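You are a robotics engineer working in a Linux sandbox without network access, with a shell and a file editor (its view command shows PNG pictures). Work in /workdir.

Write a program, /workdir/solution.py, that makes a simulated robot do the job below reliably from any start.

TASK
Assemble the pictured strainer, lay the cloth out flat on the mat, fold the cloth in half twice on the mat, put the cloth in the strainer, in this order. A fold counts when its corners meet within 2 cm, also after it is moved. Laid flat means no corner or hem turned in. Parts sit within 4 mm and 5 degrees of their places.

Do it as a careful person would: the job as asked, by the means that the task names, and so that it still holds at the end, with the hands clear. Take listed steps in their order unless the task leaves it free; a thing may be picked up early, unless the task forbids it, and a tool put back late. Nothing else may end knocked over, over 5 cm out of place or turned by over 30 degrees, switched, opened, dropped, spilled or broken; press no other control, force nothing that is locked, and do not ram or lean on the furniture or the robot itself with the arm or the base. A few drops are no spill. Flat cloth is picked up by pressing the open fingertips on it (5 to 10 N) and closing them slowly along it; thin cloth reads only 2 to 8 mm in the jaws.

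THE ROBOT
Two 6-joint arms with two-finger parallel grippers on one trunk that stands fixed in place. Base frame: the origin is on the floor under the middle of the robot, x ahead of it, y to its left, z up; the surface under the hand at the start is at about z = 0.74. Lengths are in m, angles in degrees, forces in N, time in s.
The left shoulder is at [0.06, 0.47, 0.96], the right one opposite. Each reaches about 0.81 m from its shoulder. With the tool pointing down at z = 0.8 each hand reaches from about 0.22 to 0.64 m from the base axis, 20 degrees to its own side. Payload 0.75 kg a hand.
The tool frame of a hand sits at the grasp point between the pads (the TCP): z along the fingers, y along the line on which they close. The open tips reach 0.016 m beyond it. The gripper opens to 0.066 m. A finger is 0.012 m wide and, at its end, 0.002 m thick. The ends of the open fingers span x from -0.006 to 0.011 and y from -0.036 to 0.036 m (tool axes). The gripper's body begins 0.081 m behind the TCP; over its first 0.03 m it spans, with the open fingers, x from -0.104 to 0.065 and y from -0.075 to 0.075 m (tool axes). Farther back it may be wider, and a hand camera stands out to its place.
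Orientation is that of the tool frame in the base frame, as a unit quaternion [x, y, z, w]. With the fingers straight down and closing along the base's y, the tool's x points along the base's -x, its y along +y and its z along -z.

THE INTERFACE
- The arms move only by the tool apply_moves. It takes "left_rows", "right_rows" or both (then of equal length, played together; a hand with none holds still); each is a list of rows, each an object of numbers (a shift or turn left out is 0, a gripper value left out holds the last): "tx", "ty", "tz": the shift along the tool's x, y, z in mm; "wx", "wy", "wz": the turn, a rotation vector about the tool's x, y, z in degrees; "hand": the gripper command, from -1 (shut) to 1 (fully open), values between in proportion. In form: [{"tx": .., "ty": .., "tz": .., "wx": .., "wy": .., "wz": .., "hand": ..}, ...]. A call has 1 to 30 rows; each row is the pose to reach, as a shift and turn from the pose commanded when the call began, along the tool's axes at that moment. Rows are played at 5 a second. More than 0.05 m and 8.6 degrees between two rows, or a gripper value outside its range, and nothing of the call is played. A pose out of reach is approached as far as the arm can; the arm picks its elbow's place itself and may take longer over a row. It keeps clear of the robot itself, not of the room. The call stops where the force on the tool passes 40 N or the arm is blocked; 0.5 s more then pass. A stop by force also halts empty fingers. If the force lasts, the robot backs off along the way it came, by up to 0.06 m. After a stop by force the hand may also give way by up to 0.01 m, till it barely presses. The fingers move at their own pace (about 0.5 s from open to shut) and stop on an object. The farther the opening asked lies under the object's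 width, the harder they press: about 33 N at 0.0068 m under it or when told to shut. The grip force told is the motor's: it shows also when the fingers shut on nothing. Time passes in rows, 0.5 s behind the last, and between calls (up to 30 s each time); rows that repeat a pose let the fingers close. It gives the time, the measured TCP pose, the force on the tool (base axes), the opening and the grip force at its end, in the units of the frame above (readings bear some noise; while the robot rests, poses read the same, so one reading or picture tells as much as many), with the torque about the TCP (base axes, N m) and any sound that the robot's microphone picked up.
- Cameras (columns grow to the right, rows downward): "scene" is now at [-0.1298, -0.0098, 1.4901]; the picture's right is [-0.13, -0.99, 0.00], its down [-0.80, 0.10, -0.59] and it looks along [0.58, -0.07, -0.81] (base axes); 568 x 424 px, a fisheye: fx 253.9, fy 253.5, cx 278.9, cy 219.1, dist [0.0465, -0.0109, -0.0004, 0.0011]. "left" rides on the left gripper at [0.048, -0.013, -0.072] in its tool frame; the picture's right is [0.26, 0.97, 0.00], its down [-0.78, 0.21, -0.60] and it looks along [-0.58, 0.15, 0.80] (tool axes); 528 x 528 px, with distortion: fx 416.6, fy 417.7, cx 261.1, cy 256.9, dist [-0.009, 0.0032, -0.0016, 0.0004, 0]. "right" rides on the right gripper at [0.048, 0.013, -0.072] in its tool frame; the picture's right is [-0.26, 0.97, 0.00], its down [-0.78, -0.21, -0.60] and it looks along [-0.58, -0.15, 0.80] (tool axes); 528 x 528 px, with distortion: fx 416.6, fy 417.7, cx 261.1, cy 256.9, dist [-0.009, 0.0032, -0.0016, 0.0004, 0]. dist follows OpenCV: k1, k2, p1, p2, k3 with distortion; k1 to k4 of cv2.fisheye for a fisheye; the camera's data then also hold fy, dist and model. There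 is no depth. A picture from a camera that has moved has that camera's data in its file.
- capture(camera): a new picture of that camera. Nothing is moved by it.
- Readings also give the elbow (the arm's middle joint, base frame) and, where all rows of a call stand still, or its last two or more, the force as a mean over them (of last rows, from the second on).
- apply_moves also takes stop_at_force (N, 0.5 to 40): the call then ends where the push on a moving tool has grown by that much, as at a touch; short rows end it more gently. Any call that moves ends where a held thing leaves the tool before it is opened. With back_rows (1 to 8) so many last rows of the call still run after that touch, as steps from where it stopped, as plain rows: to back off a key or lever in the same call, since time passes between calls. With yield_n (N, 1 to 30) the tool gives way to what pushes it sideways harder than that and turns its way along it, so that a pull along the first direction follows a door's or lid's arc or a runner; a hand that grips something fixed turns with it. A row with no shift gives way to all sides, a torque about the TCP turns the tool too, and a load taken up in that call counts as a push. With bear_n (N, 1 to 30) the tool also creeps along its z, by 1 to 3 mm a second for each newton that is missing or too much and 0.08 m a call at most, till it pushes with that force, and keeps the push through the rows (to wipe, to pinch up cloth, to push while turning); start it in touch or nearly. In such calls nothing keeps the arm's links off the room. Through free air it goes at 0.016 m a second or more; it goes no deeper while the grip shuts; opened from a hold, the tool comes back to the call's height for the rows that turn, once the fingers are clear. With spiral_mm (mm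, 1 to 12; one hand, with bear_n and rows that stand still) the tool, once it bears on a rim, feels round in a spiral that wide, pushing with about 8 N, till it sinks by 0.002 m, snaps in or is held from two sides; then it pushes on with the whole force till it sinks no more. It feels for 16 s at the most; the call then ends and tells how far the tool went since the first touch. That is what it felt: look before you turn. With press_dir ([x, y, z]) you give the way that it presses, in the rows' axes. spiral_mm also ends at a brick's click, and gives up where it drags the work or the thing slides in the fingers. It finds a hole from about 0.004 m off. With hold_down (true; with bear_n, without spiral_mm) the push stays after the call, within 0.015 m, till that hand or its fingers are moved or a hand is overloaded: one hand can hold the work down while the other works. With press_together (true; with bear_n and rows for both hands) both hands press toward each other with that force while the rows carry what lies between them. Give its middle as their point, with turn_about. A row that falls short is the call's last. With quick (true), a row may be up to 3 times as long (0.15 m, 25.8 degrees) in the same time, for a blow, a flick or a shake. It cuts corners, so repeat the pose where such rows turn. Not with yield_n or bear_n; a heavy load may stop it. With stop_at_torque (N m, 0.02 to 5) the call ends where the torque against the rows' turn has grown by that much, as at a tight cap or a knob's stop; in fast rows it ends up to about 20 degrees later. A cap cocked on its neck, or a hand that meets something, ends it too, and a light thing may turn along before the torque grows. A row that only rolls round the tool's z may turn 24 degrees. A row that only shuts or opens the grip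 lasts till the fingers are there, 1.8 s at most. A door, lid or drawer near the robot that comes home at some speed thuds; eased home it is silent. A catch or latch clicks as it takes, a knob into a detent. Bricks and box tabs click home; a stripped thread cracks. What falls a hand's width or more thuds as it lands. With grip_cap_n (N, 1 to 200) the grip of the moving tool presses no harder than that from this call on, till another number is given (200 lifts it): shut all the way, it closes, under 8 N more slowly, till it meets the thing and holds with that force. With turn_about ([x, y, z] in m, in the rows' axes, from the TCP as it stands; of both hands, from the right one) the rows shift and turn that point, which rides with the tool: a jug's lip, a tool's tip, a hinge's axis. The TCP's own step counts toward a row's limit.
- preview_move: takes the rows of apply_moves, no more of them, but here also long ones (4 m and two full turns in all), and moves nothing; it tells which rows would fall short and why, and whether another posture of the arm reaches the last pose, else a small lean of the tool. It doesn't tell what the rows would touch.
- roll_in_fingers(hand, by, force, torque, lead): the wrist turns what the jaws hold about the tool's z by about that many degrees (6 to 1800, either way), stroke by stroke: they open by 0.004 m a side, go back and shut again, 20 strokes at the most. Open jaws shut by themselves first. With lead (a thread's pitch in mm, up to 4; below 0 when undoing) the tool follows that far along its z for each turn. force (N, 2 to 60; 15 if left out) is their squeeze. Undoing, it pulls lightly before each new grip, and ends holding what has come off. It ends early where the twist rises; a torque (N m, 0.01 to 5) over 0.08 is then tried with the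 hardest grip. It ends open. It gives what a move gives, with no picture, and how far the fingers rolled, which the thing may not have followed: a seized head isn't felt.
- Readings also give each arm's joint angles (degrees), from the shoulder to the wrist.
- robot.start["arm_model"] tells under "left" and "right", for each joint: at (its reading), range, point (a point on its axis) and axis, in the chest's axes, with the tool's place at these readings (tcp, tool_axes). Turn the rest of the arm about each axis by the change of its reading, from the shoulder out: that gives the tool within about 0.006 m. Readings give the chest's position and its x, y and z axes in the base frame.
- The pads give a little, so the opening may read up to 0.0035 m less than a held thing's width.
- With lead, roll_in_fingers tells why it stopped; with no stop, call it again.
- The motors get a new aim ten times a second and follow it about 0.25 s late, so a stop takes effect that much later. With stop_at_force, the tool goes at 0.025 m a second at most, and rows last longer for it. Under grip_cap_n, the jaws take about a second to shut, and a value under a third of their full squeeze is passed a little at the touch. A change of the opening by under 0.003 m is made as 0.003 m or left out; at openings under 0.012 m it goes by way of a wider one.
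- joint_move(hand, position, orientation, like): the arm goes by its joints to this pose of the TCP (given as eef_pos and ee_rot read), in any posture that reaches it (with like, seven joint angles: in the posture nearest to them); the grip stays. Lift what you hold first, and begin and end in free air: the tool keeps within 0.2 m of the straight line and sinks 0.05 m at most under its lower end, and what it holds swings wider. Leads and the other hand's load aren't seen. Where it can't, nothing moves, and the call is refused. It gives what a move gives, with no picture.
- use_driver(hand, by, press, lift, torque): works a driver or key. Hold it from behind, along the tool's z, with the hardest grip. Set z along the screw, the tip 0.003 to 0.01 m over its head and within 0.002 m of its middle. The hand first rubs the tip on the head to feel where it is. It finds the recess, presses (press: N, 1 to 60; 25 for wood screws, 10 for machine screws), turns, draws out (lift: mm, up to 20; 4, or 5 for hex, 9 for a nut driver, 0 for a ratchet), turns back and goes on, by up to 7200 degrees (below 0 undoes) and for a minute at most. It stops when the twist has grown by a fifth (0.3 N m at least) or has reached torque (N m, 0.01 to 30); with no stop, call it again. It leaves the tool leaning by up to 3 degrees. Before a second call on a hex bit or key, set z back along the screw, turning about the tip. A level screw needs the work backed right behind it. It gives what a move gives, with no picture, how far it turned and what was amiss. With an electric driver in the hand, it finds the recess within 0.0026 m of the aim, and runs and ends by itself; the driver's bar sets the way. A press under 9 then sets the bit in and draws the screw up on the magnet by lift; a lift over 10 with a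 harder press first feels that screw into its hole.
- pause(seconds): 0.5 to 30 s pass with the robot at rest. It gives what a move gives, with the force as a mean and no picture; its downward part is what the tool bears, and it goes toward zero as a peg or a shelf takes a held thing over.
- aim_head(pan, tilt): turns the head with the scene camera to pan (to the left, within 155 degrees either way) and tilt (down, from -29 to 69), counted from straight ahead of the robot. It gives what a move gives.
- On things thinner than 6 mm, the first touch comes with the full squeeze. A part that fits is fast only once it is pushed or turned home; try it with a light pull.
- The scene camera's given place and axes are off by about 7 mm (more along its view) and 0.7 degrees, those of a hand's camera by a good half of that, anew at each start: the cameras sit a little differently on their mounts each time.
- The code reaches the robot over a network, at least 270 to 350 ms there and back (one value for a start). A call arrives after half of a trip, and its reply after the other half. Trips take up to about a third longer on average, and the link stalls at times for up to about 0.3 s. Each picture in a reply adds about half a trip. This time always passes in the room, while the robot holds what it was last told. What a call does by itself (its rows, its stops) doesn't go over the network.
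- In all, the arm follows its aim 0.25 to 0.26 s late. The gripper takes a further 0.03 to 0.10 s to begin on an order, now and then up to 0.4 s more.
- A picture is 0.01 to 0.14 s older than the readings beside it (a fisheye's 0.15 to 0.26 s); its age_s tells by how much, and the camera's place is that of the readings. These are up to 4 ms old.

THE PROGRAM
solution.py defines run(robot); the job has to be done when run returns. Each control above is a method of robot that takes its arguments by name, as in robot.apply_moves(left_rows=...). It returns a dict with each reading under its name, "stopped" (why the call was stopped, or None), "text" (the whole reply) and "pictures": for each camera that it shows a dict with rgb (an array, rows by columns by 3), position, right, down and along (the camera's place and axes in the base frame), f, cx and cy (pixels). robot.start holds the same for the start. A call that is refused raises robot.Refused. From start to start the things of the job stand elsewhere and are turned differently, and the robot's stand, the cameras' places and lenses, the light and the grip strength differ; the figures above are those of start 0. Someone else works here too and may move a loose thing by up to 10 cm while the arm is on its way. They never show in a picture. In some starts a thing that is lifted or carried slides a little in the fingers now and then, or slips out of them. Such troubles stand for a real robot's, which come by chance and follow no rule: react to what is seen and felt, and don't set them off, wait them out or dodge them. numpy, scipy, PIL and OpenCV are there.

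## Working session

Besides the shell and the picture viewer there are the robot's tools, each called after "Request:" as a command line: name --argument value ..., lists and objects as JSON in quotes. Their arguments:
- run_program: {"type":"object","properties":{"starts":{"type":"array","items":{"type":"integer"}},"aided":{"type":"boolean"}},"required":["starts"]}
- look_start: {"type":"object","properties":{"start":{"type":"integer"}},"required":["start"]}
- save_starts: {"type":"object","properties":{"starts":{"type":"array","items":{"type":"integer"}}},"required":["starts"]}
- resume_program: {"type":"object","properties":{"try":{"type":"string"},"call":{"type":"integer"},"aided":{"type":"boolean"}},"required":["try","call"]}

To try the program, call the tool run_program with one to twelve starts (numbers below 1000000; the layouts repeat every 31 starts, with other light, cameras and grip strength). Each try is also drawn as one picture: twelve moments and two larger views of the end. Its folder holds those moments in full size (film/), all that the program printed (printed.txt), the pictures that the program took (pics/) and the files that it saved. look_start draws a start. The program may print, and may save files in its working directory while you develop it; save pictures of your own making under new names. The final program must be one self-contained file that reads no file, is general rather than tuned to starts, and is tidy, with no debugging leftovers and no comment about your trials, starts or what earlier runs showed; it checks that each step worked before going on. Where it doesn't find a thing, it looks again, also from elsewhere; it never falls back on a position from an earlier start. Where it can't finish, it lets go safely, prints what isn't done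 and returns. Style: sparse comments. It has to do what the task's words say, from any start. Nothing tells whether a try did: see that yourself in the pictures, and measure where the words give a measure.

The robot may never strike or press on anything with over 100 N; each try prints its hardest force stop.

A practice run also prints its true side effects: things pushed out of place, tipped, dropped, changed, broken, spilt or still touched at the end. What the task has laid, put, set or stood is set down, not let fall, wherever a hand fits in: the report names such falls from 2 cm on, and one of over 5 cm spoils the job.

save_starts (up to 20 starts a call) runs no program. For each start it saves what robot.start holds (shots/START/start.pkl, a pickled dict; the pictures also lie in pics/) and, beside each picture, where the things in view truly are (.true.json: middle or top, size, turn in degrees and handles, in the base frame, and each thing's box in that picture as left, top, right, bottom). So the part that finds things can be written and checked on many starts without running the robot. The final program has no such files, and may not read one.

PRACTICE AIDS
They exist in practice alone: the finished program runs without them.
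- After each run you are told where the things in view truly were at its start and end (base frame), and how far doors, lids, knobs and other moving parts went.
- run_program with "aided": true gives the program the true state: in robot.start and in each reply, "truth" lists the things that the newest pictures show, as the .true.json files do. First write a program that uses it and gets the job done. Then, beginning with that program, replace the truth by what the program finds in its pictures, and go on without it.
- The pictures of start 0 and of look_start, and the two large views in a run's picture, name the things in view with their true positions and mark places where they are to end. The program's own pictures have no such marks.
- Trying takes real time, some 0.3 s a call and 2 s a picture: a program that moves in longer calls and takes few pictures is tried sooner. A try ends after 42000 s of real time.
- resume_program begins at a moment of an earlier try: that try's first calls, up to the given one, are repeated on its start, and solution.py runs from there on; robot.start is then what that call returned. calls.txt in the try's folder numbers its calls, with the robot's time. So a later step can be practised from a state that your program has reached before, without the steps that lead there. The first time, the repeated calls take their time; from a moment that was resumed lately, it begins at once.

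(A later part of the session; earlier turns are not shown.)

```bash
cd /workdir && cat pq.py && cat src/15_shapes.py && cat src/10_core.py && ls runs/065_start186/pics | head -100 | tail -30
```

```text
"""pq.py cols scale RUN_startN:p,p ... : like pp.py, for resumed runs (counts from the end using the log)"""
import sys,glob,cv2,re,numpy as np
rot='-r' in sys.argv; a=[x for x in sys.argv[1:] if x!='-r']; cols,scale=int(a[0]),float(a[1]); ims=[]
for spec in a[2:]:
    run,ps=spec.split(':'); fs=sorted(glob.glob(f'runs/{run}/pics/*.png'),key=lambda f:int(f.split('/')[-1].split('_')[0]))
    total=int(re.findall(r' p(\d+)\]',open(f'runs/{run}/dbg.txt').read())[-1]); fs=fs[-total:]
    for p in ps.split(','):
        im=cv2.imread(fs[int(p)-1])
        if 'scene' in fs[int(p)-1]: im=cv2.resize(im[110:320,175:385],(528,528),interpolation=cv2.INTER_CUBIC)
        elif rot: im=np.ascontiguousarray(im[::-1,::-1])
        im=cv2.resize(im,None,fx=scale,fy=scale,interpolation=cv2.INTER_AREA); cv2.putText(im,f"{run.split('start')[1]}:p{p}",(4,16),0,0.55,(0,255,255),2); ims.append(im)
while len(ims)%cols: ims.append(ims[0]*0)
cv2.imwrite('v/a.png',np.vstack([np.hstack(ims[i:i+cols]) for i in range(0,len(ims),cols)]))

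# ---------------------------------------------------------------- fitting shapes to pictures

class Shape:
    """A rigid thing made of boxes (low corner, high corner; mm), with points along their edges."""

    def __init__(self, boxes, feature, keep=None, spacing=6):
        self.boxes = np.array(boxes, float) / 1000
        self.feature = feature
        points, tangents = [], []
        for box in self.boxes:
            for axis, ends in itertools.product(range(3), itertools.product((0, 1), repeat=2)):
                length = box[1, axis] - box[0, axis]
                count = int(length * 1000 / (spacing if length > 0.04 else 3))
                edge = np.tile(box[np.insert(ends, axis, 0), range(3)], (count, 1))
                edge[:, axis] += (np.arange(count) + 0.5) * length / max(count, 1)
                points.append(edge)
                tangents.append(np.tile(np.eye(3)[axis], (count, 1)))
        points, tangents = np.concatenate(points), np.concatenate(tangents)
        kept = np.ones(len(points), bool) if keep is None else keep(points * 1000)
        self.points, self.tangents = points[kept], tangents[kept]

    def depth(self, T, eye, targets):
        """How far along the rays from the eye to the targets the thing is met (1 is at the target)."""
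        origin = apply(inverse(T), eye)
        rays = apply(inverse(T), targets) - origin
        t = (self.boxes - origin)[None] / np.where(np.abs(rays) < 1e-9, 1e-9, rays)[:, None, None]
        enter, leave = t.min(2).max(2), t.max(2).min(2)
        return np.where((enter < leave) & (leave > 0), enter, np.inf).min(1)

    def outline(self, view, T, others=()):
        """The edge points on the visible silhouette: their indices, pixels and outward pixel normals."""
        P = apply(T, self.points)
        side = unit(np.cross(self.tangents @ T[:3, :3].T, P - view.eye)) * 0.0005
        a, b = (np.isfinite(self.depth(T, view.eye, P + s * side)) for s in (1, -1))
        on = a != b
        P, side, tangents = P[on], (side * np.where(a, -1, 1)[:, None])[on], self.tangents[on] @ T[:3, :3].T
        beyond = P + side * norm(P - view.eye)[:, None] / view.f[0] * 5000
        free = ~np.isfinite(self.depth(T, view.eye, beyond))
        for shape, S in others:
            free &= shape.depth(S, view.eye, beyond) > (99 if shape.feature is self.feature else 1)
            free &= shape.depth(S, view.eye, P - side) > 1
        pixels = view.project(P)
        normals = unit(view.project(P + 0.001 * tangents) - pixels)[:, ::-1] * [1, -1]
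        normals *= np.sign(((view.project(P + side) - pixels) * normals).sum(1))[:, None]
        free &= view.sample(~view.hidden, pixels) > 0.99
        return np.flatnonzero(on)[free], pixels[free], normals[free]

    def edges(self, view, T, reach, others=(), innermost=False):
        """Where the outline is seen, up to reach (m) away: points, pixels, normals, and which sought and found run along y."""
        chosen, pixels, normals = self.outline(view, T, others)
        points, lengthwise = self.points[chosen], self.tangents[chosen, 1] > 0
        half = 1.5 if view.fisheye else 2.5
        reach = max(1.5, reach * view.f[0] / norm(T[:3, 3] - view.eye))
        k = int(2 * half)
        steps = np.arange(-int(2 * reach) - k, int(2 * reach) + k + 1) / 2
        line = pixels[:, None] + normals[:, None] * steps[None, :, None]
        value = view.sample(self.feature(view), line)
        bad = view.sample(view.hidden | view.dark, line, 1) > 0.5
        if innermost:
            value = np.minimum.accumulate(np.where(bad, 1, value), 1)
        drop = np.where(bad[:, :-2 * k] | bad[:, 2 * k:], 0, value[:, :-2 * k] - value[:, 2 * k:])
        drop += 0.3 * (value[:, k - 1:-k - 1] - value[:, k + 1:len(steps) - k + 1]) * (drop > 0)
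        best = np.argmax(drop * (1 - 0.4 * (steps[k:-k] / reach) ** 2), 1)
        index = np.arange(len(points))
        window = line[index[:, None], best[:, None] + np.arange(2 * k + 1)]
        colour = np.stack([view.sample(view.rgb[..., c], window) for c in range(3)], -1)
        contrast = colour[:, 0] - colour[:, -1]
        share = ((colour - colour[:, -1:]) * contrast[:, None]).sum(2) / ((contrast ** 2).sum(1)[:, None] + 1)
        found = window[:, 0] + normals * (np.clip(share, 0, 1).sum(1) / 2 - 0.25)[:, None]
        good = drop[index, best] > 0.45
        clear = ~bad[:, len(steps) // 2 - k] & ~bad[:, len(steps) // 2 + k]
        return points[good], found[good], normals[good], lengthwise[clear | good], lengthwise[good]

    def distance(self, T, points):
        own = apply(inverse(T), points)[:, None]
        return norm(np.maximum(np.maximum(self.boxes[:, 0] - own, own - self.boxes[:, 1]), 0)).min()


def fit(shapes, views, T, spread, reaches=(0.012, 0.006, 0.003, 0.002), others=()):
    """The pose near T that matches the views, and the share of the outline that agrees with it both ways."""
    spread, x = np.asarray(spread, float), np.zeros(6)
    pairs = list(itertools.product(shapes, views))

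    def residuals(x):
        S = nudged(T, x * spread)
        return np.concatenate([misfit(view, S, edges) for (_, view), edges in zip(pairs, seen)]) / 1.5

    for reach in reaches:
        seen = [shape.edges(view, nudged(T, x * spread), reach, others) for shape, view in pairs]
        x = least_squares(residuals, x, max(0.5, reach * 250), 3)
    sought, found = (np.concatenate([edges[k] for edges in seen]) for k in (3, 4))
    found = found[np.abs(residuals(x)) < 1]
    agree = min((found == way).sum() / max(6, (sought == way).sum()) for way in (False, True))
    dbg_fit(pairs, nudged(T, x * spread), seen, agree)  # DBG
    return nudged(T, x * spread), agree


def search(plan, image, bands, angles):
    """Best score and angle in each cell for a pattern of bands (weight, from and to |x|, from and to |y|; mm)."""
    size = int(np.hypot(max(b[2] for b in bands), max(b[4] for b in bands)) / 1000 / plan.step) + 1
    grid = np.stack(np.mgrid[-size:size + 1, -size:size + 1], -1) * plan.step * 1000
    scores = []
    for angle in angles:
        x, y = np.abs(grid @ spin(angle)[:2, :2]).transpose(2, 0, 1)
        masks = [(x >= x0) & (x <= x1) & (y >= y0) & (y <= y1) for _, x0, x1, y0, y1 in bands]
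        kernel = sum(band[0] * mask / mask.sum() for band, mask in zip(bands, masks))
        scores.append(cv2.filter2D(np.float32(image), -1, np.float32(kernel), borderType=cv2.BORDER_CONSTANT))
    return np.max(scores, 0), np.asarray(angles)[np.argmax(scores, 0)]


def best_pose(plan, score, angle, z=TABLE):
    cell = np.unravel_index(np.argmax(score), score.shape)
    return pose(at(plan.place(cell), z), spin(angle[cell])), score[cell]


def hull(plan, views, feature, alike=()):
    """The least of a feature over the views that see each cell with none of the like things in their line of sight."""
    least = np.full(plan.shape, np.inf)
    for view in views:
        value, seen = plan.map(view, feature(view))
        for shape, T in alike:
            check = seen & (value > 0.1)
            seen[check] = np.isinf(shape.depth(T, view.eye, plan.points[check]))
        least[seen] = np.minimum(least, value)[seen]
    return np.where(np.isfinite(least), least, 0)


def misfit(view, T, edges):
    points, pixels, normals = edges[:3]
    return ((view.project(apply(T, points)) - pixels) * normals).sum(1)


def ramp(value, low, high):
    return np.clip((value - low) / (high - low), 0, 1)


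def woodiness(view):
    return np.maximum(ramp(view.red, -0.05, 0.12), view.clipped) * ramp(view.blue, -0.12, -0.25)


def blueness(view):
    return ramp(view.blue - 0.5 * view.red, -0.2, 0.02)
"""Assemble the strainer, lay the cloth flat, fold it twice and put it in the strainer."""
import collections
import contextlib
import functools
import itertools

import cv2
import numpy as np
from scipy.ndimage import map_coordinates, maximum_filter1d
from scipy.spatial.transform import Rotation

TABLE = 0.74
MAT_TOP = TABLE + 0.004
UP = np.array([0.0, 0.0, 1.0])


class Failed(Exception):
    """A step that could not be completed."""


# ---------------------------------------------------------------- geometry

def unit(v):
    v = np.asarray(v, float)
    return v / np.maximum(np.linalg.norm(v, axis=-1, keepdims=True), 1e-12)


def norm(v):
    return np.linalg.norm(v, axis=-1)


def turn(rotvec):
    return cv2.Rodrigues(np.asarray(rotvec, float))[0]


def rotvec(R):
    return Rotation.from_matrix(R).as_rotvec()


def spin(degrees):
    return turn(UP * np.radians(degrees))


def heading(v):
    return np.degrees(np.arctan2(v[1], v[0]))


def toward(degrees):
    return spin(degrees)[:, 0]


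def wrap(degrees, period=360):
    return (degrees + period / 2) % period - period / 2


def at(p, z):
    return np.array([p[0], p[1], z], float)


def pose(p, R=np.eye(3)):
    T = np.eye(4)
    T[:3, :3], T[:3, 3] = R, p
    return T


def apply(T, points):
    return np.asarray(points, float) @ T[:3, :3].T + T[:3, 3]


def inverse(T):
    return pose(-T[:3, :3].T @ T[:3, 3], T[:3, :3].T)


def shifted(T, v):
    return pose(T[:3, 3] + v, T[:3, :3])


def backed(T, distance):
    return shifted(T, -T[:3, 2] * distance)


def nudged(T, x):
    """T shifted by x[:3] and turned about its own origin by x[3:], in base axes."""
    return pose(T[:3, 3] + x[:3], turn(x[3:]) @ T[:3, :3])


def difference(A, B):
    """The nudge that takes B to A."""
    return np.r_[A[:3, 3] - B[:3, 3], rotvec(A[:3, :3] @ B[:3, :3].T)]


def orthonormal(M):
    U, _, V = np.linalg.svd(np.asarray(M, float))
    return U @ V


def tool_down(yaw, lean=0.0, lean_heading=None):
    """Fingers down, the hand camera looking along yaw; the tips then swung by lean toward lean_heading."""
    axis = np.cross(toward(yaw if lean_heading is None else lean_heading), UP)
    return turn(axis * np.radians(lean)) @ spin(yaw) @ np.diag([-1.0, 1.0, -1.0])


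def least_squares(residuals, x, scale=1.0, steps=5):
    """Gauss-Newton with Cauchy weights; x is in units of its prior spread about zero."""
    x = np.array(x, float)
    for _ in range(steps):
        r = residuals(x)
        J = np.stack([(residuals(x + 1e-3 * e) - r) / 1e-3 for e in np.eye(len(x))], 1)
        w = 1 / (1 + (r / scale) ** 2)
        x -= np.linalg.solve(J.T @ (J * w[:, None]) + np.eye(len(x)), J.T @ (w * r) + x)
    return x


def disc(radius):
    size = 2 * int(round(radius)) + 1
    return cv2.getStructuringElement(cv2.MORPH_ELLIPSE, (size, size))


def blur(image, sigma):
    return cv2.GaussianBlur(np.asarray(image, np.float32), (0, 0), sigma)


# ---------------------------------------------------------------- pictures

class View:
    """One picture with its lens, its pose T and colour features."""

    def __init__(self, picture, balance, hidden=None):
        self.raw = np.asarray(picture['rgb'])[..., :3]
        axes = np.array([picture['right'], picture['down'], picture['along']]).T
        self.given = self.T = pose(picture['position'], orthonormal(axes))
        self.f = np.array([picture['f'], picture.get('fy', picture['f'])])
        self.c = np.array([picture['cx'], picture['cy']])
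        self.dist = np.array(picture['dist'], float)
        self.fisheye = picture['model'] == 'fisheye'
        self.hidden = np.zeros(self.raw.shape[:2], bool) if hidden is None else hidden
        self.develop(balance)

    def develop(self, balance):
        self.rgb = self.raw.astype(np.float32) * np.float32(balance)
        logs = np.log(blur(self.rgb, 0.5 if self.fisheye else 0.8) + 4)
        self.red = logs[..., 0] - logs[..., 1]
        self.blue = logs[..., 2] - logs[..., 1]
        self.light = logs[..., 1]
        self.dark = self.raw.max(2) < 55
        self.clipped = np.clip((blur(np.float32(self.raw[..., 0]), 0.8) - 240) / 12, 0, 1)

    @property
    def eye(self):
        return self.T[:3, 3]

    def project(self, points):
        X = (np.asarray(points, float) - self.eye) @ self.T[:3, :3]
        d = self.dist
        if self.fisheye:
            r = np.hypot(X[..., 0], X[..., 1]) + 1e-12
            t = np.arctan2(r, X[..., 2])
            gain = t * np.polyval([d[3], d[2], d[1], d[0], 1], t * t) / r
            return X[..., :2] * gain[..., None] * self.f + self.c
        z = np.maximum(X[..., 2], 1e-3)
        x, y = X[..., 0] / z, X[..., 1] / z
        r2 = np.minimum(x * x + y * y, 2)
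        k = np.polyval([d[4], d[1], d[0], 1], r2)
        u = x * k + 2 * d[2] * x * y + d[3] * (r2 + 2 * x * x)
        v = y * k + 2 * d[3] * x * y + d[2] * (r2 + 2 * y * y)
        return np.stack([u, v], -1) * self.f + self.c

    def own_rays(self, pixels):
        K = np.array([[self.f[0], 0, self.c[0]], [0, self.f[1], self.c[1]], [0, 0, 1]])
        undistort = cv2.fisheye.undistortPoints if self.fisheye else cv2.undistortPoints
        flat = undistort(np.asarray(pixels, float).reshape(-1, 1, 2), K, self.dist).reshape(-1, 2)
        return np.c_[flat, np.ones(len(flat))]

    def land(self, own_rays, z):
        rays = own_rays @ self.T[:3, :3].T
        return self.eye + rays * ((z - self.eye[2]) / rays[:, 2])[:, None]

    @staticmethod
    def sample(image, pixels, outside=0.0):
        return map_coordinates(np.asarray(image, np.float32), [pixels[..., 1], pixels[..., 0]], order=1, cval=outside)


class Plan:
    """A level grid onto which pictures are mapped; rows run along x, columns along y."""

    def __init__(self, centre, half_x, half_y, step):
        self.step = step
        self.origin = np.array([centre[0] - half_x, centre[1] - half_y])
        self.z = centre[2]
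        self.shape = (int(round(2 * half_x / step)) + 1, int(round(2 * half_y / step)) + 1)
        self.points = self.place(np.stack(np.indices(self.shape), -1))

    def place(self, cells):
        xy = self.origin + np.asarray(cells) * self.step
        return np.concatenate([xy, np.full(xy.shape[:-1] + (1,), self.z)], -1)

    def cell(self, points):
        return (np.asarray(points)[..., :2] - self.origin) / self.step

    def map(self, view, *images):
        """The images on the grid, and last where the view sees it."""
        uv = view.project(self.points).astype(np.float32)
        maps = [cv2.remap(np.asarray(i, np.float32), uv, None, cv2.INTER_LINEAR) for i in images + (~view.hidden,)]
        return maps[:-1] + [maps[-1] > 0.99]

    def read(self, image, points):
        return View.sample(image, self.cell(points)[..., ::-1])

    def box(self, mask):
        """Middle, side lengths and heading of the smallest rectangle round the mask."""
        centre, size, angle = cv2.minAreaRect(np.argwhere(mask).astype(np.float32))
        return self.place(centre), np.array(size) * self.step, angle

150_right.json
150_right.png
166_scene.json
166_scene.png
168_right.json
168_right.png
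170_right.json
170_right.png
173_right.json
173_right.png
176_right.json
176_right.png
229_scene.json
229_scene.png
231_right.json
231_right.png
233_right.json
233_right.png
235_right.json
235_right.png
239_left.json
239_left.png
241_left.json
241_left.png
245_right.json
245_right.png
257_scene.json
257_scene.png
259_right.json
259_right.png
```

```bash
cd /workdir && python3 - <<'E'
import cv2,numpy as np
fs=['229_scene','231_right','233_right','235_right','239_left','241_left']
ims=[]
for f in fs:
    im=cv2.imread(f'runs/065_start186/pics/{f}.png')
    if 'scene' in f: im=im[100:350,160:410]
    ims.append(cv2.resize(im,(528,528),interpolation=cv2.INTER_CUBIC))
cv2.imwrite('v/a.png',np.vstack([np.hstack(ims[:3]),np.hstack(ims[3:])]))
E
cat src/20_arm.py
```

```text
# ---------------------------------------------------------------- arms

JOINTS = [0, 1, 3, 4, 5, 6]
FULL_OPEN = 0.066
TIP = 0.016
# The soft joints: spring rates, sag per N m of gravity torque and half the friction band.
STIFFNESS = np.array([43.0, 265.0, 227.0, 10.4, 37.0, 10.4])
SAG = np.radians([0.0, 0.19, 0.22, 1.6, 0.6, 0.0])
BAND = np.radians([0.22, 0.58, 0.35, 0.08, 0.05, 0.2])
# Spread of the unknown errors: the arm's base pose, the joints' zeros and the camera's mount.
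ERROR_SPREAD = np.r_[[0.005] * 3, [0.01] * 3, [0.015] * 3, [0.05] * 3, [0.003] * 3, [0.005] * 3]
SAFE_HEIGHT = 0.87
TRUNK = [(0.171, 0.6, 0.85), (0.15, 0.19, 0.97)]
FOREARM_RADIUS = 0.03
HAND = Shape([[(-8, -22, -30), (8, 22, 0)], [(-18, -46, -81), (18, 46, -30)], [(-35, -76, -102), (35, 76, -76)],
              [(-122, -25, -150), (0, 25, -100)], [(30, -27, -100), (65, 27, -66)], [(-35, -35, -230), (35, 35, -100)]],
             None, spacing=15)
HAND_CORNERS = np.array([corner for box in HAND.boxes for corner in itertools.product(*box.T)])


def tips(T):
    return apply(T, [0, 0, TIP])


def hand_gap(A, B):
    return min(HAND.distance(A, apply(B, HAND.points)), HAND.distance(B, apply(A, HAND.points)))


def arm_gap(joints):
    """The least distance between the two arms' hands and forearms at these joint angles."""
    hands = [arm.tool(q) for arm, q in joints.items()]
    forearms = [np.linspace(*arm.chain(q)[1][[2, 4]], 20) for arm, q in joints.items()]
    return min(hand_gap(*hands), *(HAND.distance(T, line) - FOREARM_RADIUS for T, line in zip(hands, forearms[::-1])))


class Arm:
    """Kinematics, calibration and command state of one arm. Joint angles are as the motors read them."""

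    def __init__(self, name, start):
        model = start['arm_model'][name]
        chest = np.array(start['chest position'])
        self.name = name
        self.side = 1 if name == 'left' else -1
        self.home = np.radians(model['at'])[JOINTS]
        self.limits = np.radians(model['range'])[JOINTS]
        self.points = np.array(model['point'])[JOINTS] + chest
        self.axes = unit(np.array(model['axis'])[JOINTS])
        self.tcp = pose(np.array(model['tcp']) + chest, orthonormal(np.array(model['tool_axes']).T))
        self.shoulder = self.points[1]
        camera = View(start['pictures'][name], 1)
        self.given_mount, self.lens = inverse(self.tcp) @ camera.given, (camera.f, camera.c)
        self.set_errors(np.zeros(18))
        self.q = self.goal = self.aim = self.home.copy()
        self.lost = True
        self.way = np.zeros(6)
        self.bias = np.zeros(6)
        self.width = start[name + '_width']
        self.balance = np.ones(3)
        self.fingers = None

    def set_errors(self, errors):
        self.base = nudged(pose(self.shoulder), errors[:6]) @ pose(-self.shoulder)
        self.zeros = errors[6:12]
        self.mount = nudged(self.given_mount, errors[12:])

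    def chain(self, q):
        R, t = np.eye(3), np.zeros(3)
        points, axes = np.empty((6, 3)), np.empty((6, 3))
        for i in range(6):
            points[i], axes[i] = R @ self.points[i] + t, R @ self.axes[i]
            Q = turn(axes[i] * (q[i] - self.home[i]))
            R, t = Q @ R, Q @ (t - points[i]) + points[i]
        return pose(t, R) @ self.tcp, points, axes

    def jacobian(self, q):
        T, points, axes = self.chain(q)
        return T, np.r_[np.cross(axes, T[:3, 3] - points).T, axes.T]

    def solve(self, target, q):
        """Joint angles that put the nominal chain at the target, or None."""
        for _ in range(30):
            T, J = self.jacobian(q)
            error = difference(target, T)
            if np.abs(error).max() < 2e-5:
                return q
            step = np.linalg.solve(J.T @ J + 1e-6 * np.eye(6), J.T @ error)
            q = q + step * min(1, 0.6 / np.abs(step).max())
        return None

    def tool(self, q=None):
        """Where the tool truly is."""
        return self.base @ self.chain((self.q if q is None else q) + self.zeros)[0]

    def reach(self, T, near=None, margin=3.0):
        """Joint angles for a true tool pose, elbow up and clear of the trunk, limits and singularities, or None."""
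        target = inverse(self.base) @ T
        wrist = apply(target, [0, 0, -norm(self.points[4] - self.tcp[:3, 3])])
        if (np.abs(wrist) < [0.18, 0.25, 1.09]).all():
            return None
        wrist = wrist - self.shoulder
        if norm(wrist) > norm(self.points[2] - self.shoulder) + norm(self.points[4] - self.points[2]):
            return None
        if near is None:
            q = np.radians([heading(wrist) * self.axes[0, 2], 20, 95, 0, 50, 0])
            seed, _, axes = self.chain(q)
            q[5] = difference(target, seed)[3:] @ axes[5]
        else:
            q = near + self.zeros
        q = self.solve(target, q)
        if q is None:
            return None
        q = wrap(q, 2 * np.pi) - self.zeros
        low = np.maximum(self.limits[:, 0], np.radians([-180, -180, 22, -130, 8, -180]))
        high = np.minimum(self.limits[:, 1], np.radians([180, 180, 165, 130, 180, 180]))
        if not np.all((q > low + np.radians(margin)) & (q < high - np.radians(margin))):
            return None
        hand = np.abs(apply(self.chain(q)[0], HAND_CORNERS))
        return None if any((hand < np.add(box, 0.001 * margin)).all(1).any() for box in TRUNK) else q

    def command(self, q, force):
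        """The joint command that brings the arm to q against gravity and friction, and pushes with force."""
        T, points, axes = self.chain(q)
        masses = [((points[1] + points[2]) / 2, 0.8, 1), ((points[2] + points[4]) / 2, 0.7, 2),
                  (points[4] + 0.09 * T[:3, 2], 0.6, 5)]
        gravity = sum((np.cross(p - points, -9.8 * m * UP) * axes).sum(1) * (np.arange(6) <= last)
                      for p, m, last in masses)
        torque = np.cross(axes, T[:3, 3] - points) @ force
        return q - SAG * gravity + BAND * self.way + self.bias + torque / STIFFNESS

    def read(self, reply):
        q = np.radians(reply[self.name + '_joint angles'])[JOINTS]
        T, J = self.jacobian(q)
        error = np.array(reply[self.name + '_eef_pos']) - T[:3, 3]
        self.q = q + J[:3].T @ np.linalg.solve(J[:3] @ J[:3].T + 0.01 * np.eye(3), error)
        self.width = reply[self.name + '_width']

    def bearing(self, p):
        return heading(np.asarray(p)[:2] - self.shoulder[:2])

    def drawn_in(self, T, distance):
        return shifted(T, -toward(self.bearing(T[:3, 3])) * distance)

    def leaned_out(self, R, p, degrees):
        return turn(np.cross(toward(self.bearing(p)), UP) * np.radians(degrees)) @ R

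    def viewpoint(self, target, R, distance, pixel_row=-0.2):
        """The tool pose from which the hand camera sees the target, a little off the fingers' side of the picture."""
        ray = R @ self.mount[:3, :3] @ unit([0, pixel_row, 1])
        return pose(target - ray * distance - R @ self.mount[:3, 3], R)


class Rig:
    """The robot: both arms, in true poses, and the cameras."""

    def __init__(self, robot):
        self.robot = robot
        self.left, self.right = self.arms = Arm('left', robot.start), Arm('right', robot.start)
        self.scene_error = np.zeros(6)
        self.scene_balance = np.ones(3)
        self.stopped = None
        self.holding = []

    def other(self, arm):
        return self.right if arm is self.left else self.left

    def take(self, reply):
        for arm in self.arms:
            arm.read(reply)
        self.stopped = reply['stopped'] or next((line for line in reply['text'].splitlines() if 'out of reach' in line), None)

    def look(self, arm=None):
        """A picture of the arm's hand camera, or of the scene camera."""
        name = arm.name if arm else 'scene'
        picture = self.robot.capture(camera=name)['pictures'][name]
        if arm is None:
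            view = View(picture, self.scene_balance)
            view.T = nudged(view.given, self.scene_error)
        else:
            view = View(picture, arm.balance, arm.fingers)
            q = arm.solve(view.given @ inverse(arm.given_mount), arm.q)
            view.q = arm.q = arm.q if q is None else q
            view.T = arm.tool() @ arm.mount
        view.arm = arm
        dbg_view(view)  # DBG
        return view

    def rise(self, arm, height, width=None):
        """Straight up, drawing in toward the shoulder if the arm would not reach."""
        T = arm.tool(arm.goal)
        for inward in np.arange(0, 0.2, 0.01):
            goal = arm.drawn_in(shifted(T, UP * height), inward)
            if arm.reach(goal, arm.goal) is not None:
                return self.move(arm, goal, step=0.025, width=width)

    def vantage(self, arm, target, yaw, lean, distance, pixel_row):
        """The reachable pose nearest to the wanted one from which the hand camera sees the target, or None."""
        for extra in (0, 4, 8, 12, 16, 20, 24, 28, 32, 36, 40, 45, 50, -8, -16, -24):
            R = arm.leaned_out(tool_down(yaw, lean), target, extra)
            T = arm.viewpoint(target, R, distance + 0.002 * max(extra, 0), pixel_row)
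            if T[2, 3] > SAFE_HEIGHT and arm.reach(T, margin=4) is not None and self.way({arm: T}):
                return T

    def look_at(self, arm, target, yaw, lean, distance, pixel_row=-0.1):
        """A list with the picture from that vantage, if there is one."""
        T = self.vantage(arm, target, yaw, lean, distance, pixel_row)
        if T is None:
            return []
        self.go({arm: T})
        return [self.look(arm)]

    def rest(self, seconds):
        self.take(self.robot.pause(seconds=seconds))

    def sync(self, arm, q):
        """Go to q by a joint move, after which the commanded pose is known."""
        arm.way, arm.bias = np.sign(q - arm.q), np.zeros(6)
        aim = arm.command(q, np.zeros(3))
        T = arm.chain(aim)[0]
        with contextlib.suppress(self.robot.Refused):
            self.take(self.robot.joint_move(hand=arm.name, position=T[:3, 3].tolist(),
                                            orientation=Rotation.from_matrix(T[:3, :3]).as_quat().tolist(),
                                            like=np.insert(np.degrees(aim), 2, 0.0).tolist()))
            arm.goal, arm.aim, arm.lost = q, aim, False

    def play(self, paths, widths=None, forces=None, **options):
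        """Follow joint paths of equal length. Widths and forces may be given per arm, as one value or one per row."""
        count = len(next(iter(paths.values())))
        aims, grips = {}, {}
        for arm, path in paths.items():
            push = np.broadcast_to((forces or {}).get(arm, np.zeros(3)), (count, 3))
            aims[arm] = [arm.aim]
            for before, q, force in zip([arm.goal] + list(path), path, push):
                arm.way = np.where(np.abs(q - before) > np.radians(0.03), np.sign(q - before), arm.way)
                aims[arm].append(arm.command(q, force))
            if (widths or {}).get(arm) is not None:
                grips[arm] = np.broadcast_to(widths[arm], count)
            arm.goal = path[-1]
        rows = []
        for i in range(count):
            steps = [difference(arm.chain(a[i + 1])[0], arm.chain(a[i])[0]) for arm, a in aims.items()]
            parts = int(max(max(norm(s[:3]) / 0.048, np.degrees(norm(s[3:])) / 8.3) for s in steps)) + 1
            rows += [(i, {arm: a[i] + (a[i + 1] - a[i]) * k / parts for arm, a in aims.items()})
                     for k in range(1, parts + 1)]
        for first in range(0, len(rows), 30):
            batch = rows[first:first + 30]
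            call = {arm.name + '_rows': [self.row(arm, row[arm], grips[arm][i] if arm in grips else None)
                                         for i, row in batch] for arm in paths}
            self.take(self.robot.apply_moves(**call, **options))
            for arm in paths:
                arm.aim = batch[-1][1][arm]
            dbg_play(self, paths, forces, first + 30 >= len(rows))  # DBG
            if self.stopped:
                for arm in paths:
                    arm.goal, arm.lost, arm.bias = arm.q, True, np.zeros(6)
                    arm.aim = arm.command(arm.q, np.zeros(3))
                return False
        return True

    @staticmethod
    def row(arm, aim, width):
        step = inverse(arm.chain(arm.aim)[0]) @ arm.chain(aim)[0]
        values = np.r_[step[:3, 3] * 1000, np.degrees(rotvec(step[:3, :3]))]
        row = dict(zip(('tx', 'ty', 'tz', 'wx', 'wy', 'wz'), values.tolist()))
        if width is not None:
            row['hand'] = float(np.clip(2 * width / FULL_OPEN - 1, -1, 1))
        return row

    @staticmethod
    def lines(routes, step, begin=None):
        """Joint paths along straight lines through each arm's poses, all arms passing them together."""
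        paths = {arm: [begin[arm] if begin else arm.goal] for arm in routes}
        for leg in zip(*routes.values()):
            starts = [arm.tool(paths[arm][-1]) for arm in routes]
            moves = [difference(T, S) for T, S in zip(leg, starts)]
            count = int(max(max(norm(m[:3]) / step, np.degrees(norm(m[3:])) / 7) for m in moves)) + 1
            for arm, S, m in zip(routes, starts, moves):
                for k in range(1, count + 1):
                    T = nudged(S, m * k / count)
                    detours = (D for d in np.arange(0, 0.08, 0.003) for D in (arm.drawn_in(T, d), shifted(T, [d / 2, 0, 0])))
                    q = next((q for q in (arm.reach(D, paths[arm][-1], margin=0) for D in detours) if q is not None), None)
                    if q is None or np.abs(q - paths[arm][-1]).max() > 1:
                        raise Failed(f'the {arm.name} arm does not reach its way')
                    paths[arm].append(q)
        return {arm: path[1:] for arm, path in paths.items()}

    def follow(self, routes, step=0.035, **options):
        for arm, route in routes.items():
            arm.bias = arm.bias * np.exp(-norm(route[-1][:3, 3] - arm.tool(arm.goal)[:3, 3]) / 0.1)
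        return self.play(self.lines(routes, step), **options)

    def move(self, arm, *poses, step=0.035, width=None, force=np.zeros(3), **options):
        return self.follow({arm: poses}, step, widths={arm: width}, forces={arm: force}, **options)

    def travel(self, goals, widths=None):
        """Free moves by the joints, for hands that are above the things on the table."""
        paths = {}
        for arm, T in goals.items():
            q = arm.reach(T, margin=0)
            if q is None:
                raise Failed(f'the {arm.name} arm does not reach its goal')
            if arm.lost:
                self.sync(arm, arm.q)
            paths[arm], arm.bias = q, np.zeros(6)
        count = 1
        for arm, q in paths.items():
            marks = [arm.tool(arm.goal + (q - arm.goal) * t) for t in np.linspace(0, 1, 9)]
            moves = np.array([difference(b, a) for a, b in zip(marks, marks[1:])])
            count = max(count, int(8 * max(norm(moves[:, :3]).max() / 0.044, np.degrees(norm(moves[:, 3:]).max()) / 7.8)) + 1)
        return self.play({arm: np.linspace(arm.goal, q, count + 1)[1:] for arm, q in paths.items()},
                         widths if isinstance(widths, dict) else dict.fromkeys(paths, widths))

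    def way(self, goals):
        """Stages of free moves to the goals in which the arms keep apart, or None."""
        def apart(stages):
            joints = [{arm: arm.goal for arm in self.arms}]
            for stage in stages:
                joints.append(joints[-1] | {arm: arm.reach(T, margin=0) for arm, T in stage.items()})
            return all(q is not None for qs in joints for q in qs.values()) and all(
                arm_gap({arm: a[arm] + (b[arm] - a[arm]) * t for arm in a}) > least
                for a, b in zip(joints, joints[1:]) for t in np.linspace(0.1, 1, 12))

        least = min(0.008, arm_gap({arm: arm.goal for arm in self.arms}))
        free = [arm for arm in self.arms if arm not in self.holding]
        back = {arm: shifted(arm.tool(arm.goal), [0, 0.09 * arm.side, 0.01]) for arm in free}
        short = {arm: shifted(T, [0, 0.09 * arm.side, 0.01]) for arm, T in goals.items()}
        parked = {arm: self.parked(arm) for arm in free}
        ways = [[goals], [short, goals], [back, goals], [back, short, goals], [parked, goals], [back, parked, goals],
                [parked, short, goals]]
        return next(filter(apart, ways), None)

    def go(self, goals, widths=FULL_OPEN):
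        """Free moves at a safe height; a free arm makes room."""
        for _ in range(3):
            for arm in self.arms:
                if arm not in self.holding and tips(arm.tool())[2] < SAFE_HEIGHT - 0.025:
                    self.rise(arm, SAFE_HEIGHT - tips(arm.tool(arm.goal))[2])
            way = self.way(goals)
            dbg('NO WAY') if not way else None  # DBG
            if way and all(self.travel(stage, widths) for stage in way):
                return
            for arm in set(self.arms) - set(self.holding):
                with contextlib.suppress(Failed):
                    self.move(arm, shifted(arm.tool(arm.goal), [0, 0.05 * arm.side, 0]))
        raise Failed('the hands are in each other\'s way')

    def settle(self, arms, tolerance=0.001, turn_tolerance=0.5, tries=4):
        """Correct what sag and friction have left between the arms and their goals."""
        for _ in range(tries):
            off = [arm for arm in arms if not self.arrived(arm, tolerance, turn_tolerance)]
            if not off:
                return True
            for arm in off:
                error = arm.goal - arm.q
                error[np.abs(error) < np.radians([0.05, 0.05, 0.05, 0.12, 0.08, 0.25])] = 0
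                arm.way = np.where(error * arm.way > 0, arm.way, np.where(error == 0, arm.way, np.sign(error) * 0.9))
                arm.bias = arm.bias + 0.7 * np.clip(error, -0.04, 0.04)
            self.play({arm: [arm.goal] for arm in off})
        return all(self.arrived(arm, tolerance, turn_tolerance) for arm in arms)

    @staticmethod
    def arrived(arm, tolerance, turn_tolerance):
        error = difference(arm.tool(arm.goal), arm.tool())
        return norm(error[:3]) < tolerance and np.degrees(norm(error[3:])) < turn_tolerance

    def grip(self, arms, width, force=np.zeros(3), **options):
        return self.play({arm: [arm.goal] for arm in arms}, {arm: width for arm in arms},
                         {arm: force for arm in arms}, **options)

    @staticmethod
    def parked(arm):
        return pose([0.34, 0.56 * arm.side, 0.98], tool_down(0))

    def park(self, *arms):
        away = [arm for arm in arms or self.arms if norm(difference(arm.tool(), self.parked(arm))) > 0.05 or arm.width < 0.06]
        if away:
            self.go({arm: self.parked(arm) for arm in away})
```

View /workdir/v/a.png

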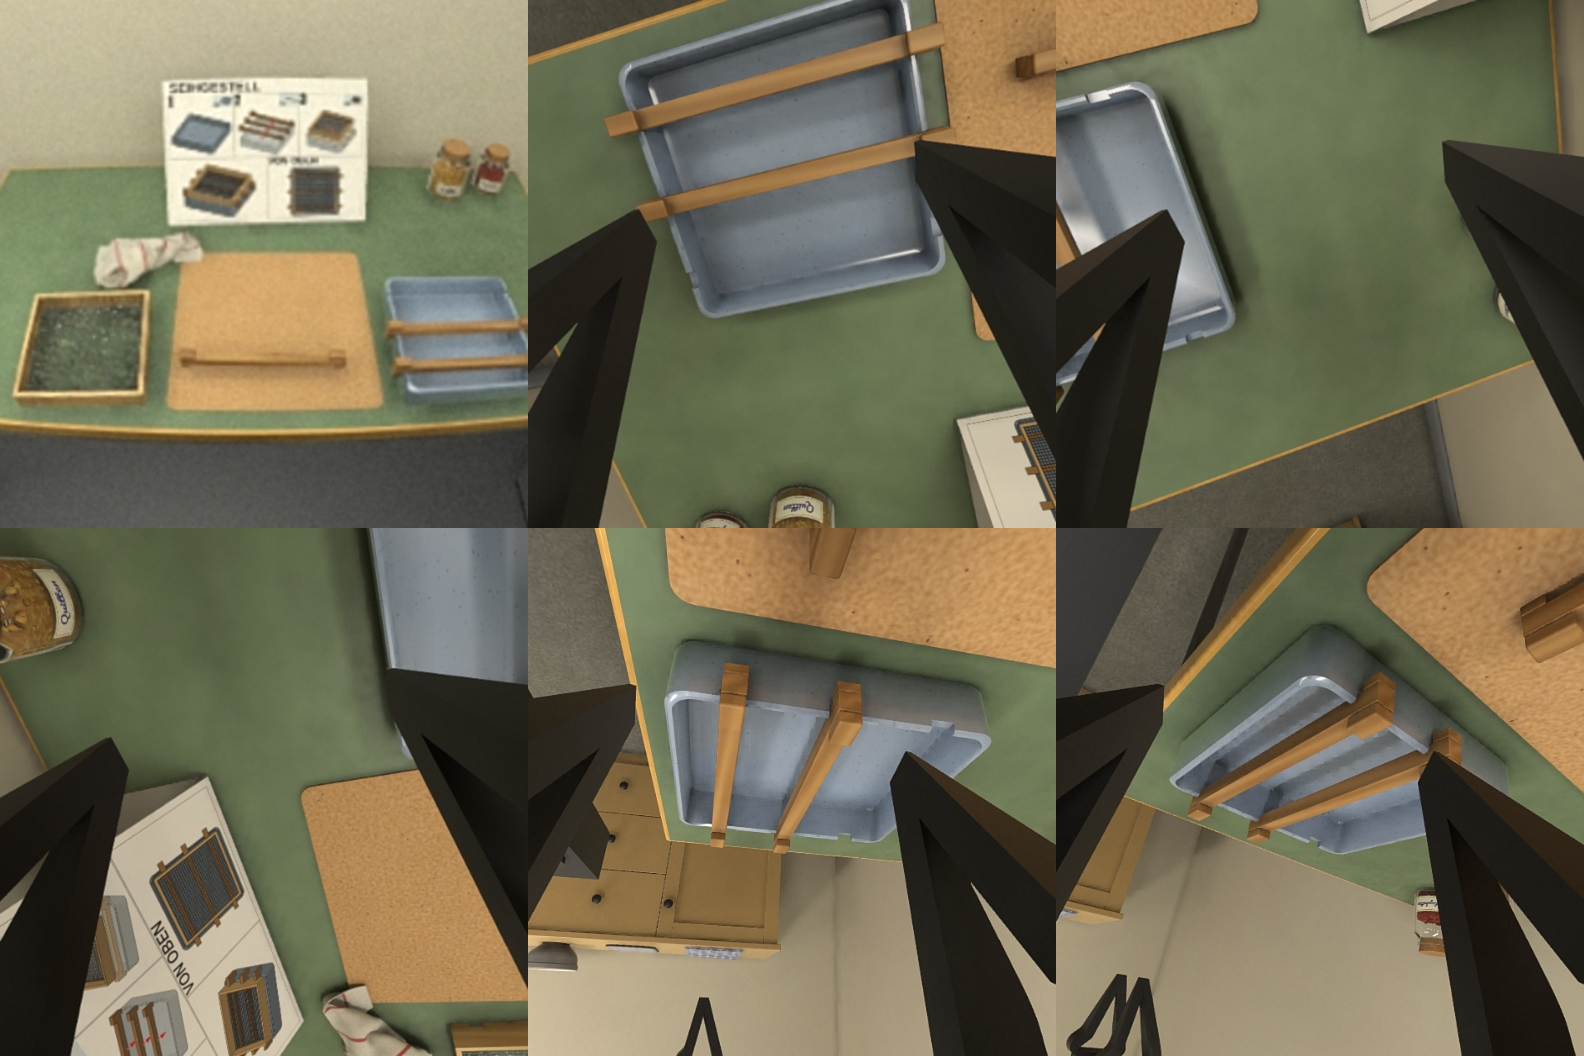

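```bash
cd /workdir && cat build.py && cat exp/c1.py && cat src/30_calibration.py && sed -n 185,200p runs/065_start186/calls.txt | cut -c1-150
```

```text
"""build.py MAIN [final | RUN:CALL...]: concatenates src/ with the given main into solution.py; starts embed stored calibrations"""
import sys,glob,re,pickle,zlib,base64
main=sys.argv[1]; final=sys.argv[2:]==['final']
parts=[f for f in sorted(glob.glob('/workdir/src/[0-8]*.py')) if not(final and 'dbg' in f)]+main.split('+')
s=''.join(open(f).read() for f in parts)
if final: s=''.join(l for l in s.splitlines(True) if not l.rstrip().endswith('# DBG')); s=re.sub(r'\n{4,}','\n\n\n',s).rstrip()+'\n'
else:
    states={}
    for spec in sys.argv[2:]:
        if spec=='fresh':
            for g in glob.glob('/workdir/state/*.pkl'):
                st=pickle.load(open(g,'rb'))[1]; states[-1-st['start']]=dict(st,truth={'mat':st['truth']['mat']})
            continue
        run,call=spec.split(':'); t=[float(l.split()[1]) for l in open(f'/workdir/runs/{run}/calls.txt') if l.split()[0]==call][0]
        states[t]=pickle.load(open(f"/workdir/state/{re.search(r'start([0-9]+)',run)[1]}.pkl",'rb'))[1]
    s+='\n\nrun = recorded(run)\nSTATES = '+repr(base64.b64encode(zlib.compress(pickle.dumps(states))).decode())+'\n'
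open('/workdir/solution.py','w').write(s); compile(s,'solution.py','exec')


def pop():
    lines = open('/workdir/QUEUE').read().strip().split('\n')
    open('/workdir/QUEUE', 'w').write('\n'.join(lines[1:] or lines))
    dbg('VARIANT', lines[0])
    return eval('dict(' + lines[0] + ')')


def iron(work, sight, inset=0.012, outer=0.005, opening=0.0, shut=0.0, dwell=0, press=5, height=0.004, stroke=0.022):
    rig, quad = work.rig, sight.quad()
    pinches = {}
    for arm, (near, far) in zip(rig.arms, (quad[[0, 3]], quad[[1, 2]])):
        way = unit(far - near)
        pinches[arm] = Pinch(near + way * (0.276 - outer - opening / 2) - spin(90) @ way * arm.side * inset, heading(way), opening, slack=30)
    poses = work.choose(pinches)[1]
    ways = {arm: toward(p.closing) for arm, p in pinches.items()}
    begin = {arm: shifted(T, UP * (height + 0.01) - ways[arm] * stroke) for arm, T in poses.items()}
    work.come_down(begin, begin, opening)
    rig.settle(rig.arms, 0.002, 1, 2)
    rig.follow({arm: [shifted(begin[arm], -UP * 0.01), shifted(T, UP * height)] for arm, T in poses.items()}, 0.006)
    dbg('stroked', [mm(difference(arm.tool(), T))[:3] for arm, T in poses.items()], [int(norm(upright(T)[0])) for T in poses.values()]); show('stroked', work.mat)
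    forces = dict.fromkeys(rig.arms, -press * UP)
    rig.follow({arm: [shifted(T, -UP * 0.001)] * 2 for arm, T in poses.items()}, 0.006, forces=forces)
    dwell and rig.rest(dwell)
    show('pressed', work.mat); [dbg_bite(work, arm) for arm in rig.arms]
    if shut:
        rig.play({arm: [arm.goal] * 3 for arm in rig.arms}, dict.fromkeys(rig.arms, opening - shut * np.array([0.4, 0.8, 1])), forces)
        show('closed', work.mat); dbg(dbg_widths(work)); [dbg_bite(work, arm) for arm in rig.arms]
        if P.get('reopen'):
            rig.play({arm: [arm.goal] * 3 for arm in rig.arms}, dict.fromkeys(rig.arms, opening - shut * np.array([0.6, 0.3, 0])), forces)
            show('reopened', work.mat); dbg(dbg_widths(work))
    work.withdraw(rig.arms)
    c = show('LEFT', work.mat)
    print(np.round((c[:, 2] - MAT_TOP) * 1000), np.round(norm((c - np.roll(c, -1, 0))[:, :2]) * 1000))


def run(robot):
    rig, mat, sieve = restore(robot)
    work = Laundry(rig, mat, sieve)
    P.update(pop())
    sight = work.find(work.place)
    show('BEGIN', mat)
    for step in P['steps']:
        iron(work, sight, **step)
    work.find(work.place)


# ---------------------------------------------------------------- calibration on the mat

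ON_TABLE = [0.02, 0.02, 1e-5, 1e-5, 1e-5, 0.1]
MAT = Shape([[(-175, -175, -4), (175, 175, 0)]], woodiness, lambda p: np.abs(p[:, :2]).min(1) < 155, spacing=10)
MAT_OFF_SIEVE = Shape(MAT.boxes * 1000, woodiness, lambda p: (np.abs(p[:, :2]).min(1) < 155) & (p[:, 1] < 140), spacing=10)
MAT_HALF = 0.175
MAT_COLOUR = np.exp([0.24, 0.0, -0.44])
# Point looked at (from the mat's middle, y toward the arm), yaw from the arm's bearing, lean, sideways lean, distance.
CALIBRATION_VIEWS = [(-0.02, 0.03, 0, 5, 0, 0.42), (-0.10, 0.10, -50, -15, 10, 0.30), (0.04, 0.08, 45, 0, -15, 0.30),
                     (-0.06, 0.02, 10, 25, 0, 0.24), (-0.08, 0.08, 95, -10, -20, 0.32), (0.03, 0.10, -90, -10, 22, 0.28),
                     (-0.10, 0.11, 0, -28, 0, 0.24), (0.00, 0.02, -35, 12, 25, 0.34)]


def mat_in(view):
    plan = Plan([0.5, 0, MAT_TOP], 0.4, 0.7, 0.005)
    bands = [(1, 0, 170, 0, 170), (-0.4, 182, 205, 0, 170), (-0.4, 0, 170, 182, 205)]
    return best_pose(plan, *search(plan, hull(plan, [view], woodiness), bands, range(-42, 45, 3)), MAT_TOP)


def find_mat(rig):
    for tilt in (45, 52, 38):
        rig.take(rig.robot.aim_head(pan=0, tilt=tilt))
        view = rig.look()
        T, score = mat_in(view)
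        dbg('mat', score, T[:3, 3], heading(T[:, 0]))  # DBG
        if score > 0.45:
            return T, view
    raise Failed('the mat was not found')


def white_balance(views, mat):
    plan = Plan(mat[:3, 3], 0.13, 0.13, 0.01)
    colours = np.concatenate([rgb[seen] for rgb, seen in (plan.map(view, view.raw) for view in views)])
    colours = colours[(colours.max(1) < 245) & (colours.min(1) > 40)]
    if len(colours) < 50:
        return np.ones(3)
    return np.clip(MAT_COLOUR / np.median(colours / colours[:, 1:2], 0), 0.85, 1.15)


def cork_matches(views, mat, span):
    """Pairs of rays, from two views each, that meet the same spot of the mat's grain."""
    plan, half = Plan(mat[:3, 3], 0.19, 0.19, 0.0008), 20
    grain, clear, detail = [], [], []
    for view in views:
        grey, wood, seen = plan.map(view, view.raw[..., 1:].mean(2), woodiness(view))
        detail.append((view.eye[2] - MAT_TOP) / norm(plan.points - view.eye) ** 2)
        good = seen & (blur(wood, 2) > 0.3) & (detail[-1] > 1.2)
        grain.append((blur(grey, 1.2) - blur(grey, 5)) * good)
        clear.append(cv2.erode(good.astype(np.uint8), np.ones((2 * half + 7,) * 2)))
    spots = [[] for _ in views]
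    pairs = []
    for i, j in itertools.product(range(62, plan.shape[0] - 61, 35), repeat=2):
        seen = [k for k in range(len(views)) if clear[k][i, j]]
        if len(seen) < 2:
            continue
        first = max(seen, key=lambda k: detail[k][i, j])
        patch = grain[first][i - half:i + half + 1, j - half:j + half + 1]
        spots[first].append((i, j))
        for k in set(seen) - {first}:
            wide = half + span
            score = cv2.matchTemplate(grain[k][i - wide:i + wide + 1, j - wide:j + wide + 1], patch, cv2.TM_CCOEFF_NORMED)
            a, b = np.unravel_index(np.argmax(score), score.shape)
            if score[a, b] > 0.45 and 0 < min(a, b) and max(a, b) < 2 * span:
                fine = [(s[0] - s[2]) / (2 * (s[0] - 2 * s[1] + s[2]) - 1e-9) for s in (score[a - 1:a + 2, b], score[a, b - 1:b + 2])]
                spots[k].append((i + a - span + fine[0], j + b - span + fine[1]))
                pairs.append([(first, len(spots[first]) - 1), (k, len(spots[k]) - 1)])
    rays = [view.own_rays(view.project(plan.place(s))) if s else np.zeros((0, 3)) for view, s in zip(views, spots)]
    offsets = np.cumsum([0] + [len(s) for s in spots])
    return rays, np.array([[offsets[k] + n for k, n in pair] for pair in pairs], int).reshape(-1, 2)


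def calibrate(rig):
    """Find the errors of both arms and all cameras from pictures of the mat. Returns the mat's pose."""
    rig.park()
    mat, scene = find_mat(rig)
    rig.scene_balance = white_balance([scene], mat)
    views = []
    for arm in rig.arms:
        own = []
        for dx, dy, yaw, lean, sideways, distance in CALIBRATION_VIEWS:
            for inward in np.arange(0, 0.2, 0.02):
                target = mat[:3, 3] + [dx, dy * arm.side, 0]
                target -= toward(arm.bearing(target)) * inward
                look = arm.bearing(target) + yaw * arm.side
                R = turn(toward(look) * np.radians(-sideways * arm.side)) @ tool_down(look, lean)
                T = arm.viewpoint(target, R, distance)
                if arm.reach(T, margin=6) is not None:
                    rig.travel({arm: T})
                    own.append(rig.look(arm))
                    break
        rig.park(arm)
        brightest = np.sort([blur(view.raw.max(2), 1) for view in own], 0)[-2]
        arm.fingers = cv2.dilate(cv2.morphologyEx((brightest < 105).astype(np.uint8), cv2.MORPH_OPEN, disc(4)), disc(4)) > 0
        arm.balance = white_balance(own, mat)
        for view in own:
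            view.hidden = arm.fingers
            view.develop(arm.balance)
        views += own
    scene.develop(rig.scene_balance)

    def use(x):
        for arm, errors in zip(rig.arms, (x[:18], x[18:36])):
            arm.set_errors(errors * ERROR_SPREAD)
        for view in views:
            view.T = view.arm.tool(view.q) @ view.arm.mount
        rig.scene_error = x[36:42] * np.r_[[0.006] * 3, [0.01] * 3]
        scene.T = nudged(scene.given, rig.scene_error)
        return nudged(mat, np.r_[x[42:44] * 0.03, 0, 0, 0, x[44] * 0.05])

    def residuals(x):
        S = use(x)
        r = [misfit(view, S, edges) / 2 for view, edges in zip(views + [scene], outlines)]
        if len(pairs):
            spots = np.concatenate([view.land(own, MAT_TOP) for view, own in zip(views, rays)])
            r.append((spots[pairs[:, 0]] - spots[pairs[:, 1]])[:, :2].ravel() / 0.0008)
        return np.concatenate(r)

    x = np.zeros(45)
    x = x + DBG.get('x0', 0)  # DBG
    for coarse in (MAT_OFF_SIEVE, MAT, MAT_OFF_SIEVE, MAT):
        pairs = []
        for reach, span, scale in ((0.06, 0, 15), (0.04, 0, 6), (0.025, 0, 3), (0.012, 0, 2),
                                   (0.006, 24, 2), (0.004, 16, 1), (0.003, 6, 0.4)):
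            S = use(x)
            outlines = [(MAT if span else coarse).edges(view, S, reach, innermost=True) for view in views + [scene]]
            if span:
                rays, pairs = cork_matches(views, S, span)
            x = least_squares(residuals, x, scale, 3)
            dbg('calib', reach, len(pairs), np.median(np.abs(residuals(x))), np.percentile(np.abs(residuals(x)), 90))  # DBG
        if np.percentile(np.abs(residuals(x)), 90) < 1.2:
            break
    if np.median(np.abs(residuals(x))) > 0.6:
        raise Failed('the arms could not be calibrated on the mat')
    dbg('errors', x, use(x)[:3, 3])  # DBG
    return use(x)

185 325.1 s apply_moves
186 326.6 s apply_moves
187 328.1 s apply_moves
188 329.3 s apply_moves
189 330.8 s apply_moves
190 332.2 s apply_moves
191 333.3 s joint_move
192 337.4 s apply_moves
193 338.8 s aim_head
194 339.1 s capture
195 341.5 s apply_moves
196 341.8 s capture
197 345.5 s apply_moves
198 345.8 s capture
199 352.0 s apply_moves
200 352.3 s capture
```

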